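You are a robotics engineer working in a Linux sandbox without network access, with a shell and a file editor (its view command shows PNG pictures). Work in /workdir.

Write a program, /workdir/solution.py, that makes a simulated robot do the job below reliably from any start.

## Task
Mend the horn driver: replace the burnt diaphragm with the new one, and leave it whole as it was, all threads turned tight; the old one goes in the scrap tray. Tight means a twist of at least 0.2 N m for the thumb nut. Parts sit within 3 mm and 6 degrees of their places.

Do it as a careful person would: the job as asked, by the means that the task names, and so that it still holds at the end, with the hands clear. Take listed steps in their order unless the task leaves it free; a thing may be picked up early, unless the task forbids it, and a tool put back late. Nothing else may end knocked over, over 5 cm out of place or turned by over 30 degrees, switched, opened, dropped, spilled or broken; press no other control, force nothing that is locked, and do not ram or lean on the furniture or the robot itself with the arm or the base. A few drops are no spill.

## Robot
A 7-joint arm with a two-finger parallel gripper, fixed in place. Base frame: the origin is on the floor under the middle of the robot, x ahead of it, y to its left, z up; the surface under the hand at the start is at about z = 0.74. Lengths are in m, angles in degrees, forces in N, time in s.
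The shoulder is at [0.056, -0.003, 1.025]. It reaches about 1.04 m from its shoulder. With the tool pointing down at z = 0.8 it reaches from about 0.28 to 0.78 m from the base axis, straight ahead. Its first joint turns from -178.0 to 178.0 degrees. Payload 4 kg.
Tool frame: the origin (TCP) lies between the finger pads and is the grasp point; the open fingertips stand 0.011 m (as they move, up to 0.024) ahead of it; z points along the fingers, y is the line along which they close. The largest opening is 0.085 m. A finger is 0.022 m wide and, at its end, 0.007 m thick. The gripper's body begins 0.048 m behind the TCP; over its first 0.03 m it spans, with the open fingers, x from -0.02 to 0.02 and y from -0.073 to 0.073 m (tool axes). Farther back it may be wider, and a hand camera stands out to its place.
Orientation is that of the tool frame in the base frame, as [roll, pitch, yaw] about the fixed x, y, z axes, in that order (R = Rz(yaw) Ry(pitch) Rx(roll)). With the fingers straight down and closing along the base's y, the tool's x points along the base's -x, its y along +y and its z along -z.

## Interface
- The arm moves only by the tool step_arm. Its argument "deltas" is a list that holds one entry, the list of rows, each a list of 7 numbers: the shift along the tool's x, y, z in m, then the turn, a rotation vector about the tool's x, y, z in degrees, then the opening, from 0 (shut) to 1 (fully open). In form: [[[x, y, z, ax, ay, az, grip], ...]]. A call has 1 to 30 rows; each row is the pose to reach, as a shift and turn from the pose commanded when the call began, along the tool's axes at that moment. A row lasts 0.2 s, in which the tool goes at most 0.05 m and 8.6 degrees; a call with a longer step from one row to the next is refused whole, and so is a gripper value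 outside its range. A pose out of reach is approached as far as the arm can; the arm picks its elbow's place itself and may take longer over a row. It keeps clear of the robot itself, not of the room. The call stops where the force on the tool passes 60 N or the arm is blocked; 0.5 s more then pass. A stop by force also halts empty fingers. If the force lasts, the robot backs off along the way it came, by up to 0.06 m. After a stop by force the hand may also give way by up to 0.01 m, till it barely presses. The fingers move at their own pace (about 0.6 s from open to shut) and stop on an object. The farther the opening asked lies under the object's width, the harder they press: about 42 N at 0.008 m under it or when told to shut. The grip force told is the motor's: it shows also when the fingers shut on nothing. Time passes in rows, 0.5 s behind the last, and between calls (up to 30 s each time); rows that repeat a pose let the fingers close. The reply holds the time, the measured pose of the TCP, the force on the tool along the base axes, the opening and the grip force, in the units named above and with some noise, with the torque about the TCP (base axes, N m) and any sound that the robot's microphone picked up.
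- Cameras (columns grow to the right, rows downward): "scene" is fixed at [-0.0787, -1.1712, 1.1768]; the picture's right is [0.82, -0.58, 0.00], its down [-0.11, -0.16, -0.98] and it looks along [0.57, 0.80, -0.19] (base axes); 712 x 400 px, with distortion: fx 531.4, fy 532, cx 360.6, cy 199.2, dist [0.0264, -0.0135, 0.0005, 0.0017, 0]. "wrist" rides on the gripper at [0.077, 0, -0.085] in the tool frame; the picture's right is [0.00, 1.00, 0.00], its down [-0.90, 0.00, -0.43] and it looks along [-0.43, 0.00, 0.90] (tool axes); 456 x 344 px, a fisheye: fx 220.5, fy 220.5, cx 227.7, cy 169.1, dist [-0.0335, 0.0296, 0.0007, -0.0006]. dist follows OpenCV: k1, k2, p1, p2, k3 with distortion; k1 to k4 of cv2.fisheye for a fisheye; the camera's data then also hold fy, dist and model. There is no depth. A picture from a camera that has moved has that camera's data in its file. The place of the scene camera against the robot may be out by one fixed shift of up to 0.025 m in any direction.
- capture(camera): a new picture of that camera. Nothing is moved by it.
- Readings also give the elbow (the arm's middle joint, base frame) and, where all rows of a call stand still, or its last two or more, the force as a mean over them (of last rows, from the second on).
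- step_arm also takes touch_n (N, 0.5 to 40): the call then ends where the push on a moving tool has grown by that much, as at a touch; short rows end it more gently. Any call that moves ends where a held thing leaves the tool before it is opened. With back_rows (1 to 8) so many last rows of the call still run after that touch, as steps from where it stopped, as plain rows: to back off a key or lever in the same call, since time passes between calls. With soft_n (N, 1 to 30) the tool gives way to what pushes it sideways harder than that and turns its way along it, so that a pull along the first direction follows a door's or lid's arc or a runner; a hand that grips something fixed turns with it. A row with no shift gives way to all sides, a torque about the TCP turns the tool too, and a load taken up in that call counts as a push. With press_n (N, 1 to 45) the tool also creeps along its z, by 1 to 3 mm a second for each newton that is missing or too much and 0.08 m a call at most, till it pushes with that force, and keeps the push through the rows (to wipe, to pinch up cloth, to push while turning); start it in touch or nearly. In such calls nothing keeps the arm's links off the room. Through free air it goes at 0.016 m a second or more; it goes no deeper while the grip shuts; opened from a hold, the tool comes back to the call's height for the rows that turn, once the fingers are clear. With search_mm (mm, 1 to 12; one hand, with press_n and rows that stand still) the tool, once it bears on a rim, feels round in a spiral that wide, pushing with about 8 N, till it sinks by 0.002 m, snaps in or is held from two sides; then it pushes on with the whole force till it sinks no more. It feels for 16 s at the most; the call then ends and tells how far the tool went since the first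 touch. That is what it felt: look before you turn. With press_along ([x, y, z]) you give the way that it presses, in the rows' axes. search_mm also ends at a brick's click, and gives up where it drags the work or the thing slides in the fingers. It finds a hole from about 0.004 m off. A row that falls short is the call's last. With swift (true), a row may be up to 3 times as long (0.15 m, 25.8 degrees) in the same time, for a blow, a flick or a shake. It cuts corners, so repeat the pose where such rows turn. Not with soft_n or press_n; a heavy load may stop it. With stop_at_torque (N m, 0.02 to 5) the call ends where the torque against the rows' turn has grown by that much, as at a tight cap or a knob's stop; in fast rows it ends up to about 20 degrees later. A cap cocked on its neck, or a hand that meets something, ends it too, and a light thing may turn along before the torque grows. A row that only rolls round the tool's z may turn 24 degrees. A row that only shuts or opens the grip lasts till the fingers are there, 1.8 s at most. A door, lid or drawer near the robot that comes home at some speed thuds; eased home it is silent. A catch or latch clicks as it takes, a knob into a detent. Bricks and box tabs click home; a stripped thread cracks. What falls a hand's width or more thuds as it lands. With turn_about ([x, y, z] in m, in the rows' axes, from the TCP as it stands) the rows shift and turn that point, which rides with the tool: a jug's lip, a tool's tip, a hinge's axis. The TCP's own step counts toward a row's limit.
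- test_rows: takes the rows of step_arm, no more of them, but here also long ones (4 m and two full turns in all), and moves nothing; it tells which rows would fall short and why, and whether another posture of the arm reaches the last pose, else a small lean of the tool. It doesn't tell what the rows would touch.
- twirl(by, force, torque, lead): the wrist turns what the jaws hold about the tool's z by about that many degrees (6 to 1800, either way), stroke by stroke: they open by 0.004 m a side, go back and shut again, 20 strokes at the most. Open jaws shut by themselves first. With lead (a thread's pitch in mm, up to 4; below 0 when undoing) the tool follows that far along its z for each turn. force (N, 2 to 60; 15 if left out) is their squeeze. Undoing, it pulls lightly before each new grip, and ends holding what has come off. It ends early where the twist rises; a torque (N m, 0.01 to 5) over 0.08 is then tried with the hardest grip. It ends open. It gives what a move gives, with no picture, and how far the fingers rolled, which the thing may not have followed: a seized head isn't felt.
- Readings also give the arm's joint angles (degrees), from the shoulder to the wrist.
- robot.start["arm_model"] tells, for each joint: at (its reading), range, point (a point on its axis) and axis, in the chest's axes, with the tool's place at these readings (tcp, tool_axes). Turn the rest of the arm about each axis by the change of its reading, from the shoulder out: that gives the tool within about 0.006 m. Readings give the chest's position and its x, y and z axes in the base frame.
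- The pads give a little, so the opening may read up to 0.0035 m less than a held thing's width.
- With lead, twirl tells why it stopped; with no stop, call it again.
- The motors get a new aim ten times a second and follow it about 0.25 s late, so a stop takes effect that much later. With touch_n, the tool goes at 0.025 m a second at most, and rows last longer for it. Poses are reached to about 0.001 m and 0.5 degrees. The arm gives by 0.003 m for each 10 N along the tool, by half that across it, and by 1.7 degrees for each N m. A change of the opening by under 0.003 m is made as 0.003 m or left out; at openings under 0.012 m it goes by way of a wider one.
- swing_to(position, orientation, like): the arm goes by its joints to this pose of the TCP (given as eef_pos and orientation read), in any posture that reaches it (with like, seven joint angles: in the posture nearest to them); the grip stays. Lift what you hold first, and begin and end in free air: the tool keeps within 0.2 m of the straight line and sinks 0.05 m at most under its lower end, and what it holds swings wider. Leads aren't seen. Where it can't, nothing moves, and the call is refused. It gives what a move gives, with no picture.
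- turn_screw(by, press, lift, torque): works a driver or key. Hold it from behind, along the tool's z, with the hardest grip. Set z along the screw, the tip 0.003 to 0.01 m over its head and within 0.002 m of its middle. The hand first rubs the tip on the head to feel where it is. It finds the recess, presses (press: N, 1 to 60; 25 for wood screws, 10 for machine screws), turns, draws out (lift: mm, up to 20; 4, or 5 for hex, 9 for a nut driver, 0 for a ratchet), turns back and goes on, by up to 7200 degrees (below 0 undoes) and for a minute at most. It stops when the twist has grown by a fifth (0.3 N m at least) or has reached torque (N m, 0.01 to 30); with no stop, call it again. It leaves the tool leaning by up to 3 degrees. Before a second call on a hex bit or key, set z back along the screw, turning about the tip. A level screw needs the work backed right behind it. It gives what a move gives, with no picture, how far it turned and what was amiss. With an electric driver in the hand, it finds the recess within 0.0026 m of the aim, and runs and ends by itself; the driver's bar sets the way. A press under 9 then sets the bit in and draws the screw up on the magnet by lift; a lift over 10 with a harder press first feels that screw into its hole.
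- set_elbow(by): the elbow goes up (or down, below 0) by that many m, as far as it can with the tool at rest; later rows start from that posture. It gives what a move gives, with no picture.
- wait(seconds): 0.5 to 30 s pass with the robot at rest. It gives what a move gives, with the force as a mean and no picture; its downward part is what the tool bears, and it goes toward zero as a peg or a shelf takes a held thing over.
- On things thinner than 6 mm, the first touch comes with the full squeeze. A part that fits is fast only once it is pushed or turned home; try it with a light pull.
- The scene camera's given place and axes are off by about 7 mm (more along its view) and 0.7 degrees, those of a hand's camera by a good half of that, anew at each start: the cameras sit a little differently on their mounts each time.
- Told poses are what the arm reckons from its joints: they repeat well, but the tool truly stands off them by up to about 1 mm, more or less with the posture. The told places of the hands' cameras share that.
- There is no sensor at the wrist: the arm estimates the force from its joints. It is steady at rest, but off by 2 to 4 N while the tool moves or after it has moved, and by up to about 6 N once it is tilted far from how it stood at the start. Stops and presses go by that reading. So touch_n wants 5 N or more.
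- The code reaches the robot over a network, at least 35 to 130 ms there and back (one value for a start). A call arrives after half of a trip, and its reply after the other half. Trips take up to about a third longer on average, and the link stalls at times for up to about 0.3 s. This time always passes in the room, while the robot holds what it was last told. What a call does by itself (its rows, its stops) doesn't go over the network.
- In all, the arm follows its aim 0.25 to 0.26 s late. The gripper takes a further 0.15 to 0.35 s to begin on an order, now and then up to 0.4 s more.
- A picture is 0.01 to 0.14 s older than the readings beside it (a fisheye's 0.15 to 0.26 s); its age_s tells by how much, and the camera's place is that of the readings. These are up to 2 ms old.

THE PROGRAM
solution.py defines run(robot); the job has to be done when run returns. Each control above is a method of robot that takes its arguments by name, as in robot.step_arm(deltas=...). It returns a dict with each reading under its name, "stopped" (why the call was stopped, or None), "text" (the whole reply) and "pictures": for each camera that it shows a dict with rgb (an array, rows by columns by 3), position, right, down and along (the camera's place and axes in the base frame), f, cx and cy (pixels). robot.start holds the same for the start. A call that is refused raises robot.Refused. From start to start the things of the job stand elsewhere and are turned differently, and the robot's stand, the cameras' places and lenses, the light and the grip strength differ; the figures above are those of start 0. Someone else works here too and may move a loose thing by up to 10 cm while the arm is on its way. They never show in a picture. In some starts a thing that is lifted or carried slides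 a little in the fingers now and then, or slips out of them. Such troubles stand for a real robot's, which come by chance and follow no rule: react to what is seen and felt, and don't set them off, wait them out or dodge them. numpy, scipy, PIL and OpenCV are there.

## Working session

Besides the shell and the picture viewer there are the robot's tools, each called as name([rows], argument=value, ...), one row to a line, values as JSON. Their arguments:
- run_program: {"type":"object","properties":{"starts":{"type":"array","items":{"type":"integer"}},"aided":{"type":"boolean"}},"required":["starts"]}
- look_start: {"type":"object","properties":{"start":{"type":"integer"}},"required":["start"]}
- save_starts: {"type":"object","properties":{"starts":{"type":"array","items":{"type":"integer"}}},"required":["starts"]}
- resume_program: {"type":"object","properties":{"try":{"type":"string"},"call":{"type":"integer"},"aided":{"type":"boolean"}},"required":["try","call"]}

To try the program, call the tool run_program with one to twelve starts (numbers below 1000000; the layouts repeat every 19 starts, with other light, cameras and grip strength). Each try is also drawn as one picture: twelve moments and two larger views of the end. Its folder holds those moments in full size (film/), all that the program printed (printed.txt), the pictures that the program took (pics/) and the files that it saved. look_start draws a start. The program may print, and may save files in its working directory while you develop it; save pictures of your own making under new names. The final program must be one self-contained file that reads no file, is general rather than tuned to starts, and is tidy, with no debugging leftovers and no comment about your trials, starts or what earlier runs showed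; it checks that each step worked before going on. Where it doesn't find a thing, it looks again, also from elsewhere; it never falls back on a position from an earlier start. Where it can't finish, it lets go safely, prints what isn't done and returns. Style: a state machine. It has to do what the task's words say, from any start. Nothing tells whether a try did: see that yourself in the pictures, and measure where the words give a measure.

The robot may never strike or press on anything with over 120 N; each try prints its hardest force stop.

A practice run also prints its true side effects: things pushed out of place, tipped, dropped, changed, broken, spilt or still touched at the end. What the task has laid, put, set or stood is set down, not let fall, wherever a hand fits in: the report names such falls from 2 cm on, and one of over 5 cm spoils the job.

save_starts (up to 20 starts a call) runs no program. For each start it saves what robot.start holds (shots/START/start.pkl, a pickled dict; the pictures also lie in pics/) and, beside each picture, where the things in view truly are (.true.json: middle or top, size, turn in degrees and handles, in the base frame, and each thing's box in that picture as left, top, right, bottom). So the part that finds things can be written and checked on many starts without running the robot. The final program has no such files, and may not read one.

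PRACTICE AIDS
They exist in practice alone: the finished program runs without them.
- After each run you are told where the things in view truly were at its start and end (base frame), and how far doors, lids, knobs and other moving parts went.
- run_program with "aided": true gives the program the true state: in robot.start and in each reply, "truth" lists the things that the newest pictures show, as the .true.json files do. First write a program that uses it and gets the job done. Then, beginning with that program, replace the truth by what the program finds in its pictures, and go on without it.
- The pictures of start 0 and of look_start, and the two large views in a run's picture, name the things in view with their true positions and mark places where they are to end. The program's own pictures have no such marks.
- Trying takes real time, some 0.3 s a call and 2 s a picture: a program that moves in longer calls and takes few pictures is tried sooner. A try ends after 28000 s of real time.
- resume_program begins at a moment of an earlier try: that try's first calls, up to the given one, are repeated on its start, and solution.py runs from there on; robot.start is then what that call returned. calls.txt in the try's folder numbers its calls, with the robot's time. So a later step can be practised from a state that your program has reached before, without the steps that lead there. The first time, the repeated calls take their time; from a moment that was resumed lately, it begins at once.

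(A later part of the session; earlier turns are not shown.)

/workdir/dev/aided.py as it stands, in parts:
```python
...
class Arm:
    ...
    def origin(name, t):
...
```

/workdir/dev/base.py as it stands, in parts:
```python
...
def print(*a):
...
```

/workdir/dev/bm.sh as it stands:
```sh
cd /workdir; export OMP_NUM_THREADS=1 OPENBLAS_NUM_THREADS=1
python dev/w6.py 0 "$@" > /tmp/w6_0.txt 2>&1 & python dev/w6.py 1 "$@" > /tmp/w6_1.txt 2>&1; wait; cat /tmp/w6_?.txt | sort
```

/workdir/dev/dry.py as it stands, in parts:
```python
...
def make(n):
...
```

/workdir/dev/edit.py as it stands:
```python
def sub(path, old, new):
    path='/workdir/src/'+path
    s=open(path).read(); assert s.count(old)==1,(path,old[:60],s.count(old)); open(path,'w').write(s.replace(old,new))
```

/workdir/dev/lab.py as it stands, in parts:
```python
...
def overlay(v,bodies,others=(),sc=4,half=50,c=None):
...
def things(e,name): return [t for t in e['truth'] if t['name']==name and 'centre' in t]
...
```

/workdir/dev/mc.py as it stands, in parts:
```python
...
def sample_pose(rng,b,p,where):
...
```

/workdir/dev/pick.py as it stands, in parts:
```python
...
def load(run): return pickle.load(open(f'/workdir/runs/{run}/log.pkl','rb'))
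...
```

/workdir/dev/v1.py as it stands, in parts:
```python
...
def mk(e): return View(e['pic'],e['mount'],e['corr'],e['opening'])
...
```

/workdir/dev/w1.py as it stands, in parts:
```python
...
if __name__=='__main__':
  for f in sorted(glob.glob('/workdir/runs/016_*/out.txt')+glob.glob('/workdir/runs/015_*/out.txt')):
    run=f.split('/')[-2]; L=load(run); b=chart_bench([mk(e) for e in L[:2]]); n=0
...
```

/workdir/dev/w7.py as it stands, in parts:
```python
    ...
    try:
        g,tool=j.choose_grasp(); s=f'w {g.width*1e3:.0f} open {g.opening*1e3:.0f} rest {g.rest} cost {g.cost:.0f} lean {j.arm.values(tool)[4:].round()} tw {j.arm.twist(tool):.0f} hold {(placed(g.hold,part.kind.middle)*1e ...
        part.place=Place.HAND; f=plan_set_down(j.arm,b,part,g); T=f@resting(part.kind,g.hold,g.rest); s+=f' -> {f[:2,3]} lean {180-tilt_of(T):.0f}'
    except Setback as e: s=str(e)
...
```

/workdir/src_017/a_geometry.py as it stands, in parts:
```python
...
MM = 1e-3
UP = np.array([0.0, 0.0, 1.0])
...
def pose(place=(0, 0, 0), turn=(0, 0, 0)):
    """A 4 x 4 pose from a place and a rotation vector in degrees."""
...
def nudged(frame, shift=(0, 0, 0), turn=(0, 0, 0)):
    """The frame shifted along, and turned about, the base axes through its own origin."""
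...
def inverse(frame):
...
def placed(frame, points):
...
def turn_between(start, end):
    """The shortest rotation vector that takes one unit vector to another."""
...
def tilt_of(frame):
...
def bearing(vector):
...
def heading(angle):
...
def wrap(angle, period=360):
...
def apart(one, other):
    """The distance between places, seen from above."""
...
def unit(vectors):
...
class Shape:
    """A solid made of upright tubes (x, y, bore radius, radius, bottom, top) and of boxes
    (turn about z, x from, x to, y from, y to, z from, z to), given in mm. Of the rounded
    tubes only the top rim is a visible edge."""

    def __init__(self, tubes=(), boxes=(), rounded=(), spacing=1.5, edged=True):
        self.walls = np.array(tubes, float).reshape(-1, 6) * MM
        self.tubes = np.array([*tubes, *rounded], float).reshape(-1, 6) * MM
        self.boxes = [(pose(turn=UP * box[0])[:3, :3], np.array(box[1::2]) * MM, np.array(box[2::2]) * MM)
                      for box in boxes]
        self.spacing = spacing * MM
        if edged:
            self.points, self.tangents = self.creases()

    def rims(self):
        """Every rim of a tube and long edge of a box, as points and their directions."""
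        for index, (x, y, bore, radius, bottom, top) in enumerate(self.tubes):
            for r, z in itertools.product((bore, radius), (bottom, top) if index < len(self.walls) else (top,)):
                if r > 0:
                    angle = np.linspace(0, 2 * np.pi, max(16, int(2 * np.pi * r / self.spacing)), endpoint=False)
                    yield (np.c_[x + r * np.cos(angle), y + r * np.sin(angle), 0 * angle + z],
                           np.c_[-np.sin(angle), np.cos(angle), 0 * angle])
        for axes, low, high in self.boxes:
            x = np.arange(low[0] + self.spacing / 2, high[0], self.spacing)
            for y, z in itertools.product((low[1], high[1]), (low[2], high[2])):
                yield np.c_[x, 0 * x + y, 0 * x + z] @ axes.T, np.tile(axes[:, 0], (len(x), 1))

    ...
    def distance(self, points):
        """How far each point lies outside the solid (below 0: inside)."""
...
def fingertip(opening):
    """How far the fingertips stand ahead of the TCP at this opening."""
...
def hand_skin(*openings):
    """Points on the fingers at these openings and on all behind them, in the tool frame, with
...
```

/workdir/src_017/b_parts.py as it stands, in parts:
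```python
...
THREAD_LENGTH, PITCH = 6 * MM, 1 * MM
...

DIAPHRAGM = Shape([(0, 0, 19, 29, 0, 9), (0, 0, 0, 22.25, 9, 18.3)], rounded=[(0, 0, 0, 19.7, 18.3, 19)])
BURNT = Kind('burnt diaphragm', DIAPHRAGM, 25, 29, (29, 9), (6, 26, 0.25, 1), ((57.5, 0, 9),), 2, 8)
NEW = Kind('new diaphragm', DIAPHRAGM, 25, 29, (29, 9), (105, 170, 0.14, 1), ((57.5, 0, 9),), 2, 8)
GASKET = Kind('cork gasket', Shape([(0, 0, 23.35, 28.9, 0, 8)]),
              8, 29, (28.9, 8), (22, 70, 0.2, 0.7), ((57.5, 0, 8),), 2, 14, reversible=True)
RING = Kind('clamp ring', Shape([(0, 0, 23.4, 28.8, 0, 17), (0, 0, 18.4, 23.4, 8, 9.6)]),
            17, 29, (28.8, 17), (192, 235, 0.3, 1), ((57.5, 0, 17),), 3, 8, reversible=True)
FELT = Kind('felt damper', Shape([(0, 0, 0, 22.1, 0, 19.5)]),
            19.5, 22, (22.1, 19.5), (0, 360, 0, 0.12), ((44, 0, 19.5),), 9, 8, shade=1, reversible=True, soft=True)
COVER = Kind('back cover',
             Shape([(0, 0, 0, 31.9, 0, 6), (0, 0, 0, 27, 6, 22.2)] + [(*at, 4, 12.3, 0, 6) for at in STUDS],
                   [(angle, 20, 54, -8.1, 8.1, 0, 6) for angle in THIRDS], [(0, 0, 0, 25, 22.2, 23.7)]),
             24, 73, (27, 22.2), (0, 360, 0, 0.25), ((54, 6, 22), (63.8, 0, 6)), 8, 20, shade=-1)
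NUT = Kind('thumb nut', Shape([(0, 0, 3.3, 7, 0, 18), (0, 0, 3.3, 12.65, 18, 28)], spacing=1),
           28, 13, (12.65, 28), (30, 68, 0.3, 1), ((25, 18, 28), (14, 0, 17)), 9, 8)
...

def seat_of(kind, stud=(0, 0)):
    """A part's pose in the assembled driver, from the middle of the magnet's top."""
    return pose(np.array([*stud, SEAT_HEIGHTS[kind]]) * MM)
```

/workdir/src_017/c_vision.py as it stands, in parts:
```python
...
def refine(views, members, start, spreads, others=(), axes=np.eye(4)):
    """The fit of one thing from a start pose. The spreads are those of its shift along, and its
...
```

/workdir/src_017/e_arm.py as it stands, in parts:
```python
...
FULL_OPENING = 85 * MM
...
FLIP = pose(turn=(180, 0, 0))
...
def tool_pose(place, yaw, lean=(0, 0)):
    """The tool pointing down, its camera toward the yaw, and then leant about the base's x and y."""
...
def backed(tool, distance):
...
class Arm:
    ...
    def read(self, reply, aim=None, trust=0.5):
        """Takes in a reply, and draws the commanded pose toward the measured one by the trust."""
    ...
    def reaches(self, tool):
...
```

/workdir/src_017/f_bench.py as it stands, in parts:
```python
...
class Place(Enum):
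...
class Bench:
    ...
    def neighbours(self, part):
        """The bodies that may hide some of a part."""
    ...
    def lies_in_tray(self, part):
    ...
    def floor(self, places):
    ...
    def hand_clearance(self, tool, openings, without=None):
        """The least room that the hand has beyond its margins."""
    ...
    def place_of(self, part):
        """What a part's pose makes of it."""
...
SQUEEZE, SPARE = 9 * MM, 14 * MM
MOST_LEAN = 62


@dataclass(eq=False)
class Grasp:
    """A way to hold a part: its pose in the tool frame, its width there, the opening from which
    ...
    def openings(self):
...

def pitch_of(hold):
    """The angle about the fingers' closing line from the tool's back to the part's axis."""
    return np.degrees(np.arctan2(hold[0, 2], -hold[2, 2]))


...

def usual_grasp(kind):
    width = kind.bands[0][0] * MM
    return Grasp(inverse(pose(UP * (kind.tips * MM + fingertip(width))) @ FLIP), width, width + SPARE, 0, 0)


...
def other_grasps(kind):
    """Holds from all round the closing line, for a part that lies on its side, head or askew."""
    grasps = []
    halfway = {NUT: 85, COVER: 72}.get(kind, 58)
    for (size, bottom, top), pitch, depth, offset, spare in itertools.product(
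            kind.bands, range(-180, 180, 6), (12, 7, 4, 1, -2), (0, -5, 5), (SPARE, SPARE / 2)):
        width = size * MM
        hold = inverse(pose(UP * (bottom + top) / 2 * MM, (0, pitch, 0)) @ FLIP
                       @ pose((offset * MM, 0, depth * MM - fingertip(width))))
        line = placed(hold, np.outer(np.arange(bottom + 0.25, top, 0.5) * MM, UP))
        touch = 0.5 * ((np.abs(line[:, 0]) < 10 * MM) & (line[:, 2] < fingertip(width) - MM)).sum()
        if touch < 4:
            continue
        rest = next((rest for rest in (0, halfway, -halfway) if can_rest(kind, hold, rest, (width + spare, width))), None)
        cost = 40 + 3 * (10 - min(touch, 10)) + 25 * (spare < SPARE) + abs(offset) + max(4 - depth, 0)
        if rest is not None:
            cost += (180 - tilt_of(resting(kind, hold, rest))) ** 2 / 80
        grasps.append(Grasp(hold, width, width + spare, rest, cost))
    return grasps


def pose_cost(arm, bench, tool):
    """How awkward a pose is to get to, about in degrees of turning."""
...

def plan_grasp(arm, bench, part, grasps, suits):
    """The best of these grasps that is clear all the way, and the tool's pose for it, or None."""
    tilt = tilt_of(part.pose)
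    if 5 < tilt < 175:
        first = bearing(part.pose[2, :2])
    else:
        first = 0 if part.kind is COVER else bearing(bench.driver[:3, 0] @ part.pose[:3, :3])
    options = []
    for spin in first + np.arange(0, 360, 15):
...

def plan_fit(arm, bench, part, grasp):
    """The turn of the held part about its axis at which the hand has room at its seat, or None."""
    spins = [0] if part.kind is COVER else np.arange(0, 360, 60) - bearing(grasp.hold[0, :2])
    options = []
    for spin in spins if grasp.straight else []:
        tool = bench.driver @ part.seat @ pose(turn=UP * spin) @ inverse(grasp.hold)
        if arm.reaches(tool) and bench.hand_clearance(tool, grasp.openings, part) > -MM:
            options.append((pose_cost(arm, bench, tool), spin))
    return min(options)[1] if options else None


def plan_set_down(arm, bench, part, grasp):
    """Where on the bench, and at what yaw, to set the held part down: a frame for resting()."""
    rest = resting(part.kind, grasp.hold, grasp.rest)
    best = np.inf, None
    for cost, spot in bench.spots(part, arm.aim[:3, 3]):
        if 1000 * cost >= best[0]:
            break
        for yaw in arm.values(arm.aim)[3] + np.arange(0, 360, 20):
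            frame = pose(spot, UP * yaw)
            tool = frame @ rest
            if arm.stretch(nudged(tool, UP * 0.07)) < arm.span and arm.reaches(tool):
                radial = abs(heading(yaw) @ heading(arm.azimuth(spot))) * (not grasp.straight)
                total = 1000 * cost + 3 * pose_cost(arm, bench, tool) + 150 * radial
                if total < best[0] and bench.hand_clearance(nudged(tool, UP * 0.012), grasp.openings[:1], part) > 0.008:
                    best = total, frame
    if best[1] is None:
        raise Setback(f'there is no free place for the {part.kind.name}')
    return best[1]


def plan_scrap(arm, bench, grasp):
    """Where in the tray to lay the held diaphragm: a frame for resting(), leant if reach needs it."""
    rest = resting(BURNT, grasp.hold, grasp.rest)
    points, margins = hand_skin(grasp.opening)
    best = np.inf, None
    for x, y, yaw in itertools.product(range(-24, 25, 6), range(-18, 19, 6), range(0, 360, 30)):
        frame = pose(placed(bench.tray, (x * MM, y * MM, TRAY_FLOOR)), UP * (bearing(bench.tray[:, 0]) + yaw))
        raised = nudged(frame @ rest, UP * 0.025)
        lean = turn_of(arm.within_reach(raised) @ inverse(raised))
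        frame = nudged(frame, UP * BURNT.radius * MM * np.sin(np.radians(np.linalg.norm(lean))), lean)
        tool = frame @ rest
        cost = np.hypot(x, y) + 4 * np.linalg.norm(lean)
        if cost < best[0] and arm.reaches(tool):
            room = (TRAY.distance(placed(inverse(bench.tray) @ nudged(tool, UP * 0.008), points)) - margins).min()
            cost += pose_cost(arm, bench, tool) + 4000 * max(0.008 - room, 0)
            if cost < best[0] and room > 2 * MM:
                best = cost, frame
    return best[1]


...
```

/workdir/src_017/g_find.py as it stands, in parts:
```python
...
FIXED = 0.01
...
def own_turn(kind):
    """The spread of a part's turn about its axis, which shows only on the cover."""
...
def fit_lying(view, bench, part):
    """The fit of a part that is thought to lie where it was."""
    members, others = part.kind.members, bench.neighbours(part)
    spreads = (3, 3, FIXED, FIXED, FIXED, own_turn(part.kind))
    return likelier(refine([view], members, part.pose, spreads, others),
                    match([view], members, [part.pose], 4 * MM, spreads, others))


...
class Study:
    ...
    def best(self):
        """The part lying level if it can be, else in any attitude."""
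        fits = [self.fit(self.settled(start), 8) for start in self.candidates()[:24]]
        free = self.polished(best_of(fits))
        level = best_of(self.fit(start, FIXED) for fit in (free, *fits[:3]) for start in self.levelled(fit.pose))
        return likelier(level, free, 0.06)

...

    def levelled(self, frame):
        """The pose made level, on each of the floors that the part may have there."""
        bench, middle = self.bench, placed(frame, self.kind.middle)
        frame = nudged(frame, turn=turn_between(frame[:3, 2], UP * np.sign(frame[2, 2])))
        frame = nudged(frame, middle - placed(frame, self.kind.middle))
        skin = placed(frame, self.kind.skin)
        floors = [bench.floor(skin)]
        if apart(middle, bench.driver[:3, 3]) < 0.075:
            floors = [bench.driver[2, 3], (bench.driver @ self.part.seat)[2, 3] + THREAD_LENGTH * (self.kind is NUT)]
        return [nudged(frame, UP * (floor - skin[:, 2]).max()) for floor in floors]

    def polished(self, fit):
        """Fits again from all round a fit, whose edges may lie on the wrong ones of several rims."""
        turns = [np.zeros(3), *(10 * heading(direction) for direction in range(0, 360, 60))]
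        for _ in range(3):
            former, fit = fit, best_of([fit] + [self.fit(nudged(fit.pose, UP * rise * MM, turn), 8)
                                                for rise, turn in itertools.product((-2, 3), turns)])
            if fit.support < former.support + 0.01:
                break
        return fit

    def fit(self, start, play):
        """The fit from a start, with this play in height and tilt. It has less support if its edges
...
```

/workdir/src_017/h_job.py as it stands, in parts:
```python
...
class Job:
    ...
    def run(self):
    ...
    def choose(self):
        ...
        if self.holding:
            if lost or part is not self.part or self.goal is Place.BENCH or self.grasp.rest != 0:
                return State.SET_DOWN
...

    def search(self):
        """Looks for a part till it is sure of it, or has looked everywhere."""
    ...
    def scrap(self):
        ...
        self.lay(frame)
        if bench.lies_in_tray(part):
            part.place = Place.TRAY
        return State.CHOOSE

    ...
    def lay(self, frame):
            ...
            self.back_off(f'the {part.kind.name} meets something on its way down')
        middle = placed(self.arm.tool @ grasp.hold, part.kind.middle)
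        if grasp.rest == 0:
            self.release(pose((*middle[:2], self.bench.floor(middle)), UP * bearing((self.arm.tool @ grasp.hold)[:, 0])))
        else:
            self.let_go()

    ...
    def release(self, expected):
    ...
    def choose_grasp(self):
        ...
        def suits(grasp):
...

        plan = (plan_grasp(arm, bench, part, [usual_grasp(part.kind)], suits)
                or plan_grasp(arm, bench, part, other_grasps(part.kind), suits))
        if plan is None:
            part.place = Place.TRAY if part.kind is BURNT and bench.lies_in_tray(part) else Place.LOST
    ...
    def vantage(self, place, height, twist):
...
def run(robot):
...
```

```bash
cd /workdir && cat /tmp/mc_mat.txt /tmp/mc_top.txt | grep " of "; cat dev/v1.py | head -12; head -12 runs/017_start34/out.txt | cut -c1-170; cat > dev/t1.py <<'E'
from v1 import *
L=load('017_start34'); ims=[]
for i in (31,32,33,34,35,36,37):
    e=L[i]; v=mk(e); t=min(things(e,'thumb nut'),key=lambda t:apart(t['centre'],(.718,-.006))); print(i,t['centre'],t['tilt'],t.get('size'))
    T=pose(t['centre'],(180,0,0))@pose(-NUT.middle)
    f=refine([v],NUT.members,T,(3,3,.01,.01,.01,.01)); print('   ',round(f.support,2),(f.pose-T)[:3,3]*1e3, 'eye',(v.eye-T[:3,3])*1e3)
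    ims.append(overlay(v,[(NUT.shape,T)],sc=4,half=40))
ims.append(0*ims[0]); cv2.imwrite('/tmp/m.png',np.vstack([np.hstack(ims[:4]),np.hstack(ims[4:])])[...,::-1])
E
python dev/t1.py
```

```text
from lab import *
def mk(e): return View(e['pic'],e['mount'],e['corr'],e['opening'])
def bench_of(L):
    V=[mk(e) for e in L[:2]]; b=chart_bench(V); b.move_driver(next(e['driver'] for e in L if e['tag'].startswith('search'))); return b
if __name__=='__main__':
    L=load('014_start6'); print([e['tag'] for e in L]); b=bench_of(L); pickle.dump((b.driver,b.mat,b.tray,b.room,b.grey),open('/tmp/b6.pkl','wb'))
    V=[mk(e) for e in L[-3:]]; t=things(L[-1],'new diaphragm')[0]; print(t)
    f=study(V,b,b.stack[NEW],np.array([.452,-.112,0])); print(f)
    sheet([(overlay(v,[(DIAPHRAGM,f.pose)],(),4,60),'') for v in V]+[(overlay(v,[(DIAPHRAGM,pose((9,9,9)))],(),4,60,v.pixels(f.pose[:3,3])),'') for v in V],3,1)
SURVEY () call 0 t 0 real 0
    p1 chart_bench 1.00 err [ 0. -1.  0.] yaw 0.0 mat [609.   3.] -90 tray [ 658. -312.] true [([0.611, 0.004, 0.744], -90.0)] cpu 7
CALIBRATE () call 4 t 10 real 38
    p6 calibrate_camera 0.70 err [0.  0.9 0. ] yaw 0.1 corr [ 1.1 -0.  -3.7] [ 0.2 -0.1 -0.3] 
    touch 0.2 lateral [ 0.1 -0.1] at [610.  115.9 886.5] tw -120 [0. 0.] [24.9, 43.2, 24.6, 75.5, -18.3, 65.3, -106.4]
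    p6 calibrate_camera 0.70 err [0.  0.9 0.2] yaw 0.1 corr [ 1.1  0.1 -3.9] [ 0.2 -0.1 -0.3] 
SEARCH NEW DIAPHRAGM (LOST) call 18 t 45 real 108
    p10 study 0.67 err [-0.1  1.1  0.7] tilt 0.0/0 hint [ 470. -180.] cpu 10
UNSCREW THUMB NUT (SEAT) call 28 t 64 real 168
    p11 fit_driver 0.71 err [0.5 1.4 0.2] yaw -0.1 
    p11 fit_on_stud 0.61 err [0.2 1.3 0.4] tilt 0.0/0 rise 0.2 
    p12 fit_held 0.54 err [1.  0.4 0.4] tilt 0.0/0 hold [-0.4  0.1 33.5] open 24.8 Traceback (most recent call last):
  File "/workdir/dev/t1.py", line 4, in <module>
    e=L[i]; v=mk(e); t=min(things(e,'thumb nut'),key=lambda t:apart(t['centre'],(.718,-.006))); print(i,t['centre'],t['tilt'],t.get('size'))
                       ~~~^^^^^^^^^^^^^^^^^^^^^^^^^^^^^^^^^^^^^^^^^^^^^^^^^^^^^^^^^^^^^^^^^^^^
  File "/workdir/dev/t1.py", line 4, in <lambda>
    e=L[i]; v=mk(e); t=min(things(e,'thumb nut'),key=lambda t:apart(t['centre'],(.718,-.006))); print(i,t['centre'],t['tilt'],t.get('size'))
                                                              ~~~~~^^^^^^^^^^^^^^^^^^^^^^^^^^
  File "a_geometry.py", line 76, in apart
ValueError: operands could not be broadcast together with shapes (3,) (2,) 
```

View /tmp/m.png

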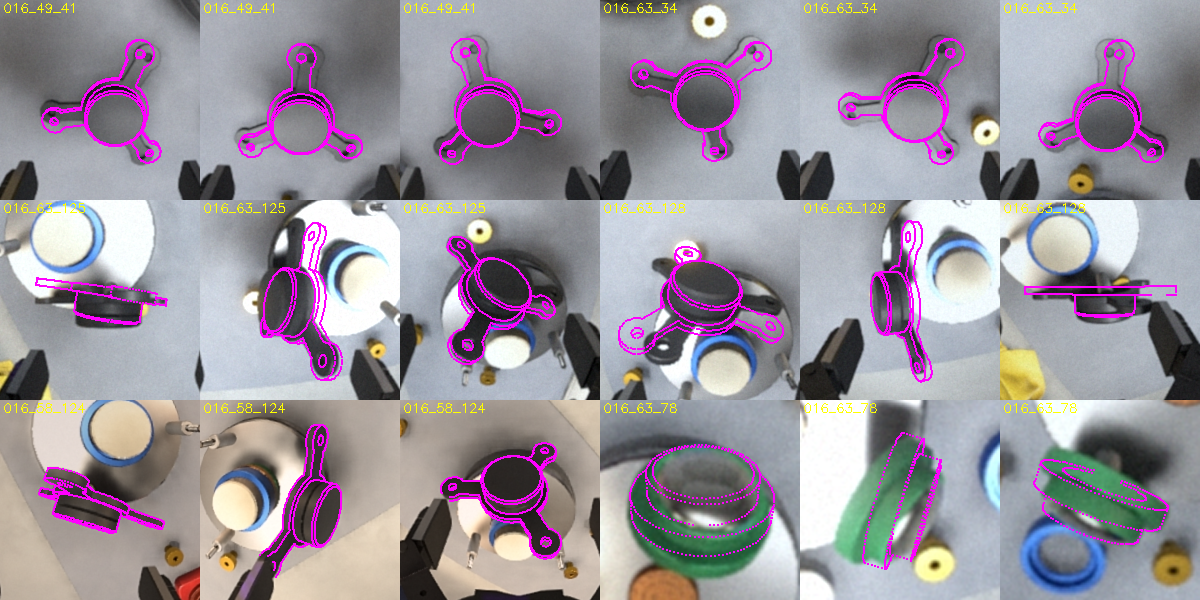

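```bash
cd /workdir && sed -i 's/(.718,-.006)/(.718,-.006,0)/' dev/t1.py && python dev/t1.py; cat /tmp/mc_mat.txt /tmp/mc_top.txt | grep " of "
```

```text
31 [0.718, -0.008, 0.762] 180 [0.026, 0.025, 0.028]
    0.76 [-0.55 -0.11 -0.  ] eye [ 20.    77.61 171.07]
32 [0.718, -0.008, 0.762] 180 [0.026, 0.025, 0.028]
    0.71 [-0.51  0.85  0.  ] eye [ 70.82 -30.29 172.38]
33 [0.718, -0.008, 0.762] 180 [0.026, 0.025, 0.028]
    0.75 [ 0.05  0.84 -0.  ] eye [-44.17 -62.72 171.97]
34 [0.718, -0.008, 0.762] 180 [0.026, 0.025, 0.028]
    0.61 [1.82 3.91 0.  ] eye [-102.44 -138.43   67.67]
35 [0.718, -0.008, 0.762] 180 [0.026, 0.025, 0.028]
    0.63 [1.82 3.07 0.  ] eye [-101.04 -135.73   67.87]
36 [0.718, -0.008, 0.762] 180 [0.026, 0.025, 0.028]
    0.57 [2.22 4.39 0.  ] eye [ -77.45 -103.74   22.74]
37 [0.717, -0.009, 0.77] 180 [0.026, 0.025, 0.028]
    0.49 [2.54 4.63 0.  ] eye [ -76.74 -103.13   23.67]
```

View /tmp/m.png

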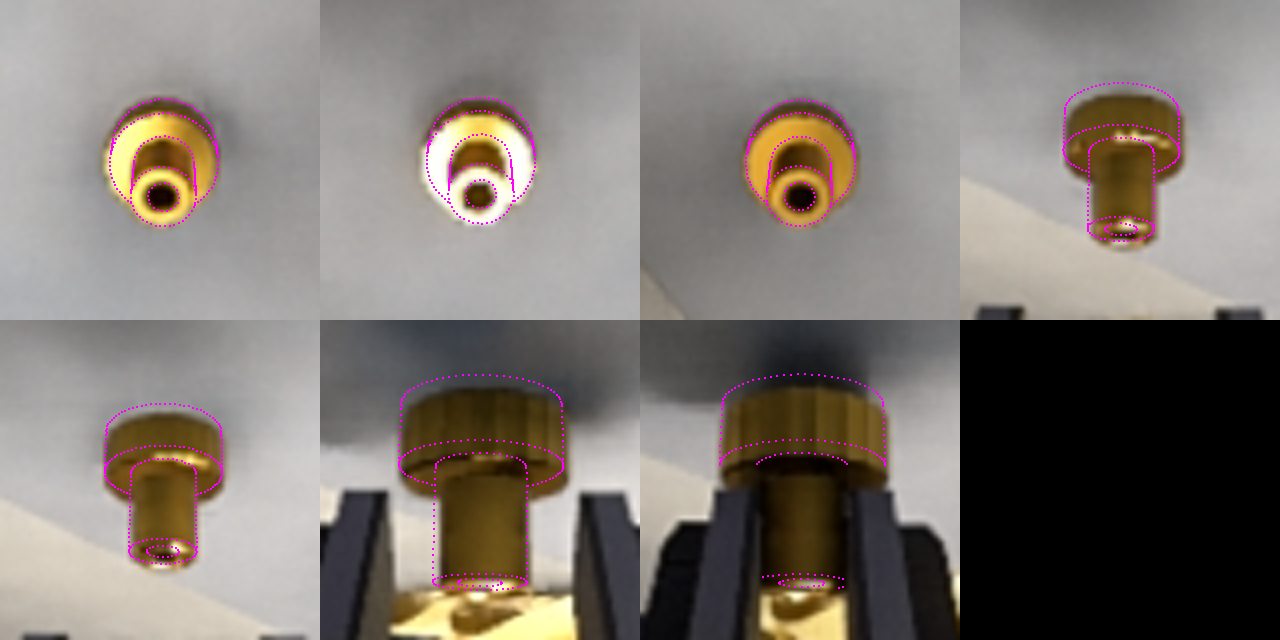

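```bash
cd /workdir && cat dev/edit.py && cat > /tmp/e1.py <<'E'
import sys; sys.path.insert(0,'/workdir/dev')
from edit import sub
A,B,F,G,H='a_geometry.py','b_parts.py','f_bench.py','g_find.py','h_job.py'
sub(A,'''tubes only the top rim is a visible edge."""

    def __init__(self, tubes=(), boxes=(), rounded=(), spacing=1.5, edged=True):
        self.walls = np.array(tubes, float).reshape(-1, 6) * MM
        self.tubes = np.array([*tubes, *rounded], float).reshape(-1, 6) * MM
''','''tubes only the top rim is a visible edge, and the domes show none."""

    def __init__(self, tubes=(), boxes=(), rounded=(), domes=(), spacing=1.5, edged=True):
        self.walls, self.rimmed, self.tubes = (np.array(group, float).reshape(-1, 6) * MM for group in (
            tubes, [*tubes, *rounded], [*tubes, *rounded, *domes]))
''')
sub(A,"bottom, top) in enumerate(self.tubes):\n            for r, z","bottom, top) in enumerate(self.rimmed):\n            for r, z")
sub(B,"rounded=[(0, 0, 0, 19.7, 18.3, 19)])","rounded=[(0, 0, 0, 19.7, 18.3, 19)],\n                  domes=[(0, 0, 0, 6, 19, 24.5)])")
sub(B,'''def seat_of(kind''','''def levelled(kind, frame):
    """A part's pose made level, upright or upside down, about its middle."""
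    level = nudged(frame, turn=turn_between(frame[:3, 2], UP * np.sign(frame[2, 2])))
    return nudged(level, placed(frame, kind.middle) - placed(level, kind.middle))


def set_on(kind, frame, floor):
    """A part's pose raised or lowered till it touches a floor."""
    return nudged(frame, UP * (floor - placed(frame, kind.skin)[:, 2]).max())


def seat_of(kind''')

src=open('/workdir/src/'+F).read()
a=src.index('def pitch_of'); b=src.index('def usual_grasp')
src=src[:a]+'''def stance(kind, hold, rest):
    """The tool's pose, leant by as little as can be, when the held part rests at this tilt over the origin."""
    axis = (FLIP @ hold)[:3, 2]
    tool = pose(turn=(rest - tilt_of(FLIP @ hold)) * heading(bearing(axis) + 90)) @ FLIP
    middle = placed(tool @ hold, kind.middle)
    return nudged(tool, (-middle[0], -middle[1], -placed(tool @ hold, kind.skin)[:, 2].min()))


def can_rest(kind, hold, rest, openings):
    tool = stance(kind, hold, rest)
    points, margins = hand_skin(*openings)
    return 180 - tilt_of(tool) <= MOST_LEAN and (placed(tool, points)[:, 2] > margins).all()


def resting(kind, grasp):
    """The tool's pose when the held part, or else the hand, meets the floor."""
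    tool = stance(kind, grasp.hold, grasp.rest)
    return nudged(tool, -UP * placed(tool, hand_skin(*grasp.openings)[0])[:, 2].min(initial=0))


'''+src[b:]
a=src.index('def plan_grasp'); b=src.index('def plan_fit')
src=src[:a]+'''def spun(bench, part, grasps):
    """These grasps from all round the part's axis: for each its cost, the tool's pose and itself."""
    tilt = tilt_of(part.pose)
    if 5 < tilt < 175:
        first = bearing(part.pose[2, :2])
    else:
        first = 0 if part.kind is COVER else bearing(bench.driver[:3, 0] @ part.pose[:3, :3])
    for spin in first + np.arange(0, 360, 15):
        frame = part.pose @ pose(turn=UP * spin)
        slope = np.degrees(np.arcsin(min(abs(frame[2, 1]), 1)))
        for grasp in grasps:
            lean = np.degrees(np.arccos(np.clip(-frame[2, :3] @ grasp.hold[2, :3], -1, 1)))
            if lean <= MOST_LEAN and slope < 45:
                detour = 0 if grasp.rest == 0 else DETOUR / 2 if grasp.rest is not None and tilt > 120 else DETOUR
                yield grasp.cost + detour + lean ** 2 / 80 + slope, frame @ inverse(grasp.hold), grasp


def pinches(part):
    """Grasps across any level line, by which a part is moved out of a tight place as it lies."""
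    skin = placed(part.pose, part.kind.skin)
    for yaw, lean, depth, offset in itertools.product(range(0, 360, 10), (0, -12, 12, -24, 24, -36, 36),
                                                      (9, 5, 2, -10), (0, -5, 5)):
        tips = tool_pose(part.middle, yaw) @ pose(turn=(0, lean, 0)) @ pose((offset * MM, 0, depth * MM))
        local = placed(inverse(tips), skin)
        between = local[(np.abs(local[:, 0]) < 10 * MM) & (local[:, 2] < -MM)]
        if len(between) < 10:
            continue
        left, right = (between[between[:, 1] * side > (between[:, 1] * side).max() - MM].mean(0) for side in (-1, 1))
        width = right[1] - left[1]
        skew = np.linalg.norm(turn_between(unit(right - left), (0, 1, 0)))
        if skew < 22 and width < FULL_OPENING - SPARE:
            tool = tips @ pose((0, (left[1] + right[1]) / 2, -fingertip(width)))
            cost = DETOUR + 60 + 2 * skew + lean ** 2 / 80 + abs(offset) + 3 * (9 - depth)
            yield cost, tool, Grasp(None, round(width, 3), round(width + 0.65 * SPARE, 3), None, cost)


def plan_grasp(arm, bench, part, options, suits):
    """The best of these options that is clear all the way, as a grasp and the tool's pose for it, or None."""
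    best = np.inf, None
    for cost, tool, grasp in sorted(options, key=lambda option: option[0]):
        if cost >= best[0]:
            break
        if (not (arm.reaches(tool) and arm.reaches(backed(tool, 0.02)))
                or part.kind.shape.distance(placed(inverse(part.pose) @ tool, hand_skin(grasp.width + 4 * MM)[0])).min() < MM
                or any(bench.hand_clearance(backed(tool, back), grasp.openings[:1 if back else 2], part) < 0
                       for back in (0, 0.015, 0.035))):
            continue
        found = Grasp(inverse(tool) @ part.pose, grasp.width, grasp.opening,
                      tilt_of(part.pose) if grasp.rest is None else grasp.rest, cost)
        room = bench.hand_clearance(nudged(tool, UP * 0.008), grasp.openings[:1], part)
        cost += pose_cost(arm, bench, tool) + 3000 * max(0.007 - room, 0)
        if cost < best[0]:
            best = min(best, (cost + 100 * (not suits(found)), (found, tool)), key=lambda option: option[0])
    return best[1]


'''+src[b:]
open('/workdir/src/'+F,'w').write(src)
sub(F,"MOST_LEAN = 62\n","MOST_LEAN = 62\nDETOUR = 400\n")
sub(F,"    halfway = {NUT: 85, COVER: 72}.get(kind, 58)\n","    rests = {NUT: (0, 85), COVER: (0, 72), NEW: (0, 58, 70), BURNT: (0,)}.get(kind, (0, 58))\n")
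sub(F,"for rest in (0, halfway, -halfway) if","for rest in rests if")
sub(F,"(180 - tilt_of(resting(kind, hold, rest))) ** 2","(180 - tilt_of(stance(kind, hold, rest))) ** 2")
sub(F,"rest = resting(part.kind, grasp.hold, grasp.rest)","rest = resting(part.kind, grasp)")
sub(F,"rest = resting(BURNT, grasp.hold, grasp.rest)","rest = resting(BURNT, grasp)")
sub(F,"bench.hand_clearance(nudged(tool, UP * 0.012), grasp.openings[:1], part) > 0.008","bench.hand_clearance(nudged(tool, UP * 0.018), grasp.openings[:1], part) > 0.007")

sub(G,'''    """The fit of a part that is thought to lie where it was."""
    members, others = part.kind.members, bench.neighbours(part)
    spreads = (3, 3, FIXED, FIXED, FIXED, own_turn(part.kind))
''','''    """The fit of a part that is thought to lie where it was. A leaning hand is less sure of its height."""
    members, others = part.kind.members, bench.neighbours(part)
    spreads = (3, 3, max((165 - tilt_of(view.tool)) / 10, FIXED), FIXED, FIXED, own_turn(part.kind))
''')
sub(G,"for start in self.levelled(fit.pose))","for start in self.floored(fit.pose))")
src=open('/workdir/src/'+G).read()
a=src.index('    def levelled'); b=src.index('    def polished')
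src=src[:a]+'''    def floored(self, frame):
        """The pose made level, on each of the floors that the part may have there."""
        bench, frame = self.bench, levelled(self.kind, frame)
        floors = [bench.floor(placed(frame, self.kind.skin))]
        if apart(frame[:3, 3], bench.driver[:3, 3]) < 0.075:
            floors = [bench.driver[2, 3], (bench.driver @ self.part.seat)[2, 3] + THREAD_LENGTH * (self.kind is NUT)]
        return [set_on(self.kind, frame, floor) for floor in floors]

'''+src[b:]
open('/workdir/src/'+G,'w').write(src)

sub(H," or self.goal is Place.BENCH or self.grasp.rest != 0:"," or self.goal is Place.BENCH:")
sub(H,"        if bench.lies_in_tray(part):\n            part.place = Place.TRAY","        if part.place is not Place.LOST and bench.lies_in_tray(part):\n            part.place = Place.TRAY")
src=open('/workdir/src/'+H).read()
src=src.replace("resting(part.kind, grasp.hold, grasp.rest)","resting(part.kind, grasp)")
open('/workdir/src/'+H,'w').write(src)
sub(H,'''        middle = placed(self.arm.tool @ grasp.hold, part.kind.middle)
        if grasp.rest == 0:
            self.release(pose((*middle[:2], self.bench.floor(middle)), UP * bearing((self.arm.tool @ grasp.hold)[:, 0])))
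''','''        if abs(wrap(grasp.rest, 180)) < 4:
            level = levelled(part.kind, self.arm.tool @ grasp.hold)
            self.release(set_on(part.kind, level, self.bench.floor(level[:3, 3])))
''')
sub(H,'''        plan = (plan_grasp(arm, bench, part, [usual_grasp(part.kind)], suits)
                or plan_grasp(arm, bench, part, other_grasps(part.kind), suits))
''','''        plan = (plan_grasp(arm, bench, part, spun(bench, part, [usual_grasp(part.kind)]), suits)
                or plan_grasp(arm, bench, part, [*spun(bench, part, other_grasps(part.kind)), *pinches(part)], suits))
''')
E
python /tmp/e1.py && ./build.sh final && export OMP_NUM_THREADS=1 && ( (timeout 560 python dev/mc.py mat 48 v > /tmp/mc_mat.txt 2>&1 &); timeout 560 python dev/mc.py top 48 v > /tmp/mc_top.txt 2>&1; sleep 5; grep -v "rest 0" /tmp/mc_mat.txt /tmp/mc_top.txt -h)
```

```text
def sub(path, old, new):
    path='/workdir/src/'+path
    s=open(path).read(); assert s.count(old)==1,(path,old[:60],s.count(old)); open(path,'w').write(s.replace(old,new))
1820 solution.py
0 19 (95, 112, 72, 6) w 34 rest 72 lean 12 19s
3 35 (99, 261, 72, 19) w 34 rest 72 lean 24 19s
4 23 (98, 349, 72, 53) there is no room to take the thumb nut 34s
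5 29 (106, 224, 72, -4) w 34 rest 72 lean 12 36s
7 25 (102, 22, 180, -75) w 14 rest 180 lean 0 23s
9 35 (105, 184, 72, 49) w 14 rest 85 lean 12 18s
12 19 (108, 310, 72, 40) w 14 rest 85 lean 24 22s
13 25 (91, 301, 72, -43) w 34 rest 72 lean 12 17s
15 35 (109, 174, 180, -21) w 14 rest 85 lean 42 5s
16 23 (109, 298, 72, -60) w 25 rest 85 lean 19 24s
17 29 (105, 88, 180, -12) w 14 rest 85 lean 42 5s
21 35 (101, 312, 72, -21) w 34 rest 72 lean 12 22s
22 23 (89, 196, 72, -17) w 32 rest 72 lean 36 57s
23 29 (103, 275, 180, -48) w 14 rest 85 lean 42 4s
26 33 (96, 131, 72, 1) w 34 rest 72 lean 12 27s
27 35 (91, 73, 72, 40) w 34 rest 72 lean 12 12s
28 23 (100, 113, 72, 57) w 14 rest 85 lean 12 23s
29 29 (105, 285, 180, -70) w 14 rest 85 lean 42 4s
31 25 (106, 182, 72, -76) w 25 rest 85 lean 19 15s
34 23 (103, 225, 180, -37) w 14 rest 85 lean 42 5s
35 29 (94, 111, 180, 48) w 14 rest 85 lean 42 4s
36 19 (105, 356, 180, -46) w 14 rest 180 lean 12 31s
0 19 (49, 194, 72, -90) there is no room to take the thumb nut 37s
1 25 (47, 73, 72, 17) there is no room to take the thumb nut 36s
4 23 (60, 224, 72, -4) w 34 rest 72 lean 24 32s
6 19 (57, 22, 180, -75) w 14 rest 85 lean 36 7s
7 25 (60, 184, 72, 49) w 14 rest 85 lean 6 13s
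9 35 (45, 289, 0, -79) there is no room to take the thumb nut 84s
11 29 (63, 174, 180, -21) w 14 rest 85 lean 42 6s
15 35 (56, 312, 72, -21) w 34 rest 72 lean 12 26s
16 23 (45, 196, 72, -17) there is no room to take the thumb nut 60s
17 29 (58, 275, 180, -48) w 14 rest 85 lean 42 8s
19 25 (52, 131, 72, 1) w 34 rest 72 lean 24 42s
20 33 (47, 73, 72, 40) w 25 rest 85 lean 29 25s
21 35 (55, 113, 72, 57) w 14 rest 85 lean 24 26s
22 23 (60, 285, 180, -70) w 14 rest 85 lean 36 10s
```

```bash
cd /workdir && pkill -f mc.py; export OMP_NUM_THREADS=1; cat > dev/t2.py <<'E'
from mc import *
import cProfile,pstats
rng=np.random.default_rng(1); r,j=make(19); b=j.bench; p=b.nuts[0]; p.pose,info=sample_pose(rng,b,p,'mat'); p.place=Place.ASTRAY; j.part=p; j.goal=Place.BENCH; j.arm.aim=j.vantage(p.middle*(1,1,0),.17,0)
print(len(hand_skin(.03)[0]),len(list(spun(b,p,other_grasps(NUT)))),len(list(pinches(p))))
cProfile.run('j.choose_grasp()','/tmp/prof'); pstats.Stats('/tmp/prof').sort_stats('cumtime').print_stats(14)
E
python dev/t2.py | cut -c1-150 | grep -v "^$"
```

```text
2006 13516 2318
Sun Dec 27 11:07:58 2026    /tmp/prof
         3913473 function calls in 20.254 seconds
   Ordered by: cumulative time
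   List reduced from 149 to 14 due to restriction <14>
   ncalls  tottime  percall  cumtime  percall filename:lineno(function)
        1    0.000    0.000   20.253   20.253 {built-in method builtins.exec}
        1    0.000    0.000   20.253   20.253 <string>:1(<module>)
        1    0.008    0.008   20.253   20.253 h_job.py:389(choose_grasp)
        2    0.068    0.034   17.743    8.872 f_bench.py:299(plan_grasp)
     4722    0.015    0.000   14.673    0.003 f_bench.py:307(<genexpr>)
     2351    0.003    0.000   14.672    0.006 {built-in method builtins.any}
     2381    0.021    0.000   14.620    0.006 f_bench.py:127(hand_clearance)
     2381    1.607    0.001   14.316    0.006 f_bench.py:109(gaps)
    24625    6.316    0.000    8.011    0.000 a_geometry.py:131(distance)
    26191    0.718    0.000    4.015    0.000 a_geometry.py:74(apart)
    93760    3.376    0.000    3.376    0.000 {method 'reduce' of 'numpy.ufunc' objects}
    12148    0.025    0.000    1.756    0.000 e_arm.py:70(reaches)
     9244    0.020    0.000    1.555    0.000 e_arm.py:59(twist)
```

```bash
cd /workdir && export OMP_NUM_THREADS=1; sed -i 's/resting(part.kind,g.hold,g.rest)/resting(part.kind,g)/; s/ pitch {pitch_of(g.hold):.0f}/ pitch {180-tilt_of(g.hold):.0f}/' dev/w7.py; cat > dev/dry3.py <<'E'
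from dry import *
KINDS={k.name.split()[-1 if k in (GASKET,RING,COVER,NUT) else 0]:k for k in (BURNT,NEW,GASKET,RING,FELT,COVER,NUT)}
for name,n,xy,tilt,dirn in eval(sys.argv[1]):
    kind=KINDS[name]; r,j=make(n); b=j.bench; p=b.nuts[0] if kind is NUT else b.stack[kind]
    T=pose([*xy,0],tilt*heading(dirn))@pose(-kind.middle); p.pose=set_on(kind,T,b.floor(np.array([*xy,.75]))); p.place=b.place_of(p); j.part=p; j.goal=Place.BENCH; j.arm.aim=j.vantage(p.middle*(1,1,0),.11,0); t0=time.time()
    try:
        g,tool=j.choose_grasp(); p.place=Place.HAND; s=f'w {g.width*1e3:.0f} rest {g.rest:.0f} lean {180-tilt_of(tool):.0f} cost {g.cost:.0f}'
        f=plan_set_down(j.arm,b,p,g); T=f@resting(kind,g); s+=f' -> {f[:2,3]} lean {180-tilt_of(T):.0f} part tilt {tilt_of(T@g.hold):.0f}'
        if kind is BURNT: f=plan_scrap(j.arm,b,g); s+=f' scrap {f is not None}'
    except Setback as e: s=str(e)
    print(name,n,xy,tilt,dirn,s,'%.0fs'%(time.time()-t0),flush=True)
E
(python dev/dry.py "[19,25,33,35]" > /tmp/d1.txt 2>&1 &) ; python dev/dry3.py "[('new',19,(.55,-.1),180,0),('new',19,(.68,-.1),180,0),('burnt',19,(.55,-.1),180,0),('burnt',19,(.55,-.1),90,0),('new',19,(.55,-.1),90,40),('felt',19,(.55,-.1),90,70),('ring',19,(.55,-.1),90,10),('gasket',19,(.55,-.1),90,10),('cover',19,(.52,-.08),180,0),('nut',19,(.7,-.1),180,0),('nut',19,(.5,-.1),72,0),('nut',19,(.7,-.1),72,100)]"; sleep 20; cat /tmp/d1.txt
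```

```text
new 19 (0.55, -0.1) 180 0 w 58 rest 70 lean 60 cost 324 -> [ 0.6  -0.16] lean 50 part tilt 70 4s
new 19 (0.68, -0.1) 180 0 w 58 rest 70 lean 60 cost 324 -> [ 0.67 -0.16] lean 50 part tilt 70 2s
burnt 19 (0.55, -0.1) 180 0 w 58 rest 180 lean 6 cost 443 -> [ 0.62 -0.17] lean 6 part tilt 180 scrap True 7s
burnt 19 (0.55, -0.1) 90 0 w 58 rest 90 lean 12 cost 445 -> [ 0.62 -0.17] lean 12 part tilt 90 scrap True 3s
new 19 (0.55, -0.1) 90 40 w 53 rest 90 lean 12 cost 471 -> [ 0.6  -0.16] lean 11 part tilt 90 5s
felt 19 (0.55, -0.1) 90 70 w 44 rest 0 lean 46 cost 155 -> [ 0.61 -0.16] lean 54 part tilt 0 2s
ring 19 (0.55, -0.1) 90 10 w 58 rest 0 lean 42 cost 96 -> [ 0.62 -0.17] lean 48 part tilt 0 2s
gasket 19 (0.55, -0.1) 90 10 w 58 rest 58 lean 18 cost 452 -> [ 0.62 -0.17] lean 14 part tilt 58 3s
cover 19 (0.52, -0.08) 180 0 w 64 rest 72 lean 60 cost 326 -> [ 0.4  -0.03] lean 48 part tilt 72 6s
nut 19 (0.7, -0.1) 180 0 w 14 rest 85 lean 42 cost 305 -> [ 0.67 -0.15] lean 53 part tilt 85 6s
nut 19 (0.5, -0.1) 72 0 w 25 rest 0 lean 36 cost 95 -> [ 0.46 -0.09] lean 36 part tilt 0 4s
nut 19 (0.7, -0.1) 72 100 w 25 rest 0 lean 12 cost 87 -> [ 0.67 -0.15] lean 60 part tilt 0 2s
The driver is mended.
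19 [0.61 0.  ] rows 2171 calls 273 cpu 9 [('thum', 596, 140), ('thum', 584, -136), ('thum', 656, -148), ('back', 728, 176), ('felt', 728, -124), ('clam', 452, 8), ('cork', 452, 104), ('burn', 716, -329, 2)]
The driver is mended.
25 [0.64 0.07] rows 2173 calls 272 cpu 9 [('thum', 560, 188), ('thum', 512, 8), ('thum', 620, -64), ('back', 656, 296), ('felt', 500, 128), ('clam', 548, -64), ('cork', 692, -76), ('burn', 666, -272)]
The driver is mended.
33 [0.71 0.  ] rows 2152 calls 271 cpu 9 [('thum', 632, 116), ('thum', 584, -40), ('thum', 644, -112), ('back', 632, 236), ('felt', 572, 32), ('clam', 560, 116), ('cork', 704, -160), ('burn', 687, -331)]
The driver is mended.
35 [0.64 0.09] rows 2165 calls 272 cpu 9 [('thum', 620, 248), ('thum', 524, 152), ('thum', 608, -40), ('back', 572, 356), ('felt', 536, -4), ('clam', 548, 224), ('cork', 680, -64), ('burn', 667, -271)]
```

```bash
cd /workdir && export OMP_NUM_THREADS=1; python - <<'E'
import sys; sys.path.insert(0,'/workdir/dev')
from edit import sub
sub('f_bench.py',"detour = 0 if grasp.rest == 0 else DETOUR / 2 if grasp.rest is not None and tilt > 120 else DETOUR","detour = 0 if grasp.rest == 0 else DETOUR / 2 if (grasp.rest or 180) < tilt - 15 else DETOUR")
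E
cat dev/w6.py dev/w5.py; sed -i "s#glob.glob('/workdir/runs/016_\*/out.txt')+glob.glob('/workdir/runs/015_\*/out.txt')#glob.glob('/workdir/runs/'+sys.argv[1]+'_*/out.txt')#" dev/w1.py; python dev/w1.py 017; echo; grep -h "study" runs/017_*/out.txt | wc -l; for f in runs/017_*/out.txt; do grep -H "study" $f | python -c "
import sys,re
for l in sys.stdin:
    m=re.search(r'start(\d+).*p(\d+) study ([-\d.]+) err \[([^\]]+)\] tilt ([\d.]+)/(\d+)',l)
    if m:
        e=[float(x) for x in m[4].split()]; d=sum(x*x for x in e)**.5
        if d<40 and float(m[3])<.5: print(m[1],m[2],m[3],round(d),m[5],m[6],end=' | ')
"; done
```

```text
from w2 import *
HARD='46_38 46_41 46_45 46_48 46_59 46_62 46_76 48_54 48_10 48_63 49_102 49_105 49_109 49_41 49_202 50_115 50_118 50_181 51_108 51_111 51_115 51_136 51_143 51_38 53_16 56_141 56_171 57_22 58_86 58_124 61_101 61_192 63_125 63_128 63_34 63_53 63_75 63_78 71_139 71_125'.split()
files=sorted(glob.glob('/workdir/bm/*.pkl')) if sys.argv[2]=='all' else [f'/workdir/bm/016_{k}.pkl' for k in (HARD if sys.argv[2]=='hard' else sys.argv[2:])]
out={}
for f in files[int(sys.argv[1])%2::1 if sys.argv[1]=='2' else 2]:
    c,V,b,part,hint,t=case(f); t0=time.time(); S=Study(V,b,part,hint); r=S.best(); e=error(part,r,t)
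    raw=support(V,[(part.kind.shape,r.pose)],S.others); ok=e is not None and e[0]<4 and abs(e[1])<6
    print(('ok  ' if r.support>.5 else 'WEAK') if ok else 'MISS' if t and r.support<.38 else 'none' if r.support<.38 else 'FALSE',os.path.basename(f)[:-4],part.kind.name[:8],t and t['tilt'],'old',c['old'],'new %.2f raw %.2f'%(r.support,raw),e and np.round(e),'%.0fs'%(time.time()-t0),flush=True)
    out[os.path.basename(f)]=dict(rec=[dict(pose=r.pose)])
pickle.dump(out,open(f'/tmp/w3_{int(sys.argv[1])%2}.pkl','wb'))
from w2 import *
R={**pickle.load(open('/tmp/w3_0.pkl','rb')),**pickle.load(open('/tmp/w3_1.pkl','rb'))}
ims=[]
for k in sys.argv[1:]:
    c,V,b,part,hint,t=case(f'/workdir/bm/{k}.pkl'); p=R[k+'.pkl']['rec'][0]
    print(k,placed(p['pose'],part.kind.middle),tilt_of(p['pose']),[(u['centre'],u['tilt']) for u in c['now'][:1]],b.driver[:3,3])
    for v in V: ims.append((overlay(v,[(part.kind.shape,p['pose'])],b.bodies(part),*((1,100) if part.kind is COVER else (2,50))),k))
sheet(ims,6,1)
017_start22 30; 017_start26 12; 017_start28 10; 017_start30 12; 017_start31 4; 017_start32 16; 017_start34 4; 017_start59 19; 017_start60 7; 017_start62 10; 017_start64 9; 017_start65 12; 
145
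22 151 0.37 11 144.0 72 | 22 168 0.24 27 140.6 0 | 22 172 0.33 6 180.0 0 | 22 183 0.38 10 78.7 72 | 22 200 0.33 17 176.8 0 | 22 204 0.32 7 0.0 0 | 32 29 0.47 5 69.0 69 | 32 51 0.47 5 69.1 69 | 
```

```bash
cd /workdir && export OMP_NUM_THREADS=1; sed -i "s#\[f'/workdir/bm/016_{k}.pkl' for k in#[f'/workdir/bm/{k if k[0]==\"0\" else \"016_\"+k}.pkl' for k in#" dev/w6.py; bash dev/bm.sh 017_22_147 017_22_151 017_22_179 017_22_183 017_32_29 017_32_51; python dev/w5.py 017_22_147 017_22_151 017_22_179 017_22_183 017_32_29 017_32_51
```

```text
MISS 017_22_151 thumb nu 72 old 0.37 new 0.35 raw 0.40 [ 63. 108.] 9s
MISS 017_22_183 thumb nu 72 old 0.38 new 0.38 raw 0.38 [ 72. 105.] 11s
WEAK 017_32_29 back cov 69 old 0.47 new 0.47 raw 0.47 [ 0. -0.] 44s
WEAK 017_32_51 back cov 69 old 0.47 new 0.47 raw 0.47 [0. 0.] 43s
ok   017_22_147 thumb nu 72 old 0.64 new 0.64 raw 0.64 [ 1. -2.] 10s
ok   017_22_179 thumb nu 72 old 0.64 new 0.64 raw 0.64 [1. 0.] 11s
017_22_147 [0.67 0.08 0.81] 70.10771102989925 [([0.672, 0.076, 0.815], 72)] [0.67 0.12 0.8 ]
017_22_151 [0.63 0.08 0.86] 179.9999420062035 [([0.672, 0.076, 0.815], 72)] [0.67 0.12 0.8 ]
017_22_179 [0.67 0.08 0.81] 72.39086525424108 [([0.672, 0.076, 0.815], 72)] [0.67 0.12 0.8 ]
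017_22_183 [0.63 0.08 0.88] 177.35901231425808 [([0.672, 0.076, 0.815], 72)] [0.67 0.12 0.8 ]
017_32_29 [0.51 0.21 0.84] 68.95629523765918 [([0.519, 0.226, 0.835], 69)] [0.58 0.2  0.8 ]
017_32_51 [0.51 0.21 0.84] 69.12126073760363 [([0.519, 0.226, 0.835], 69)] [0.58 0.2  0.8 ]
```

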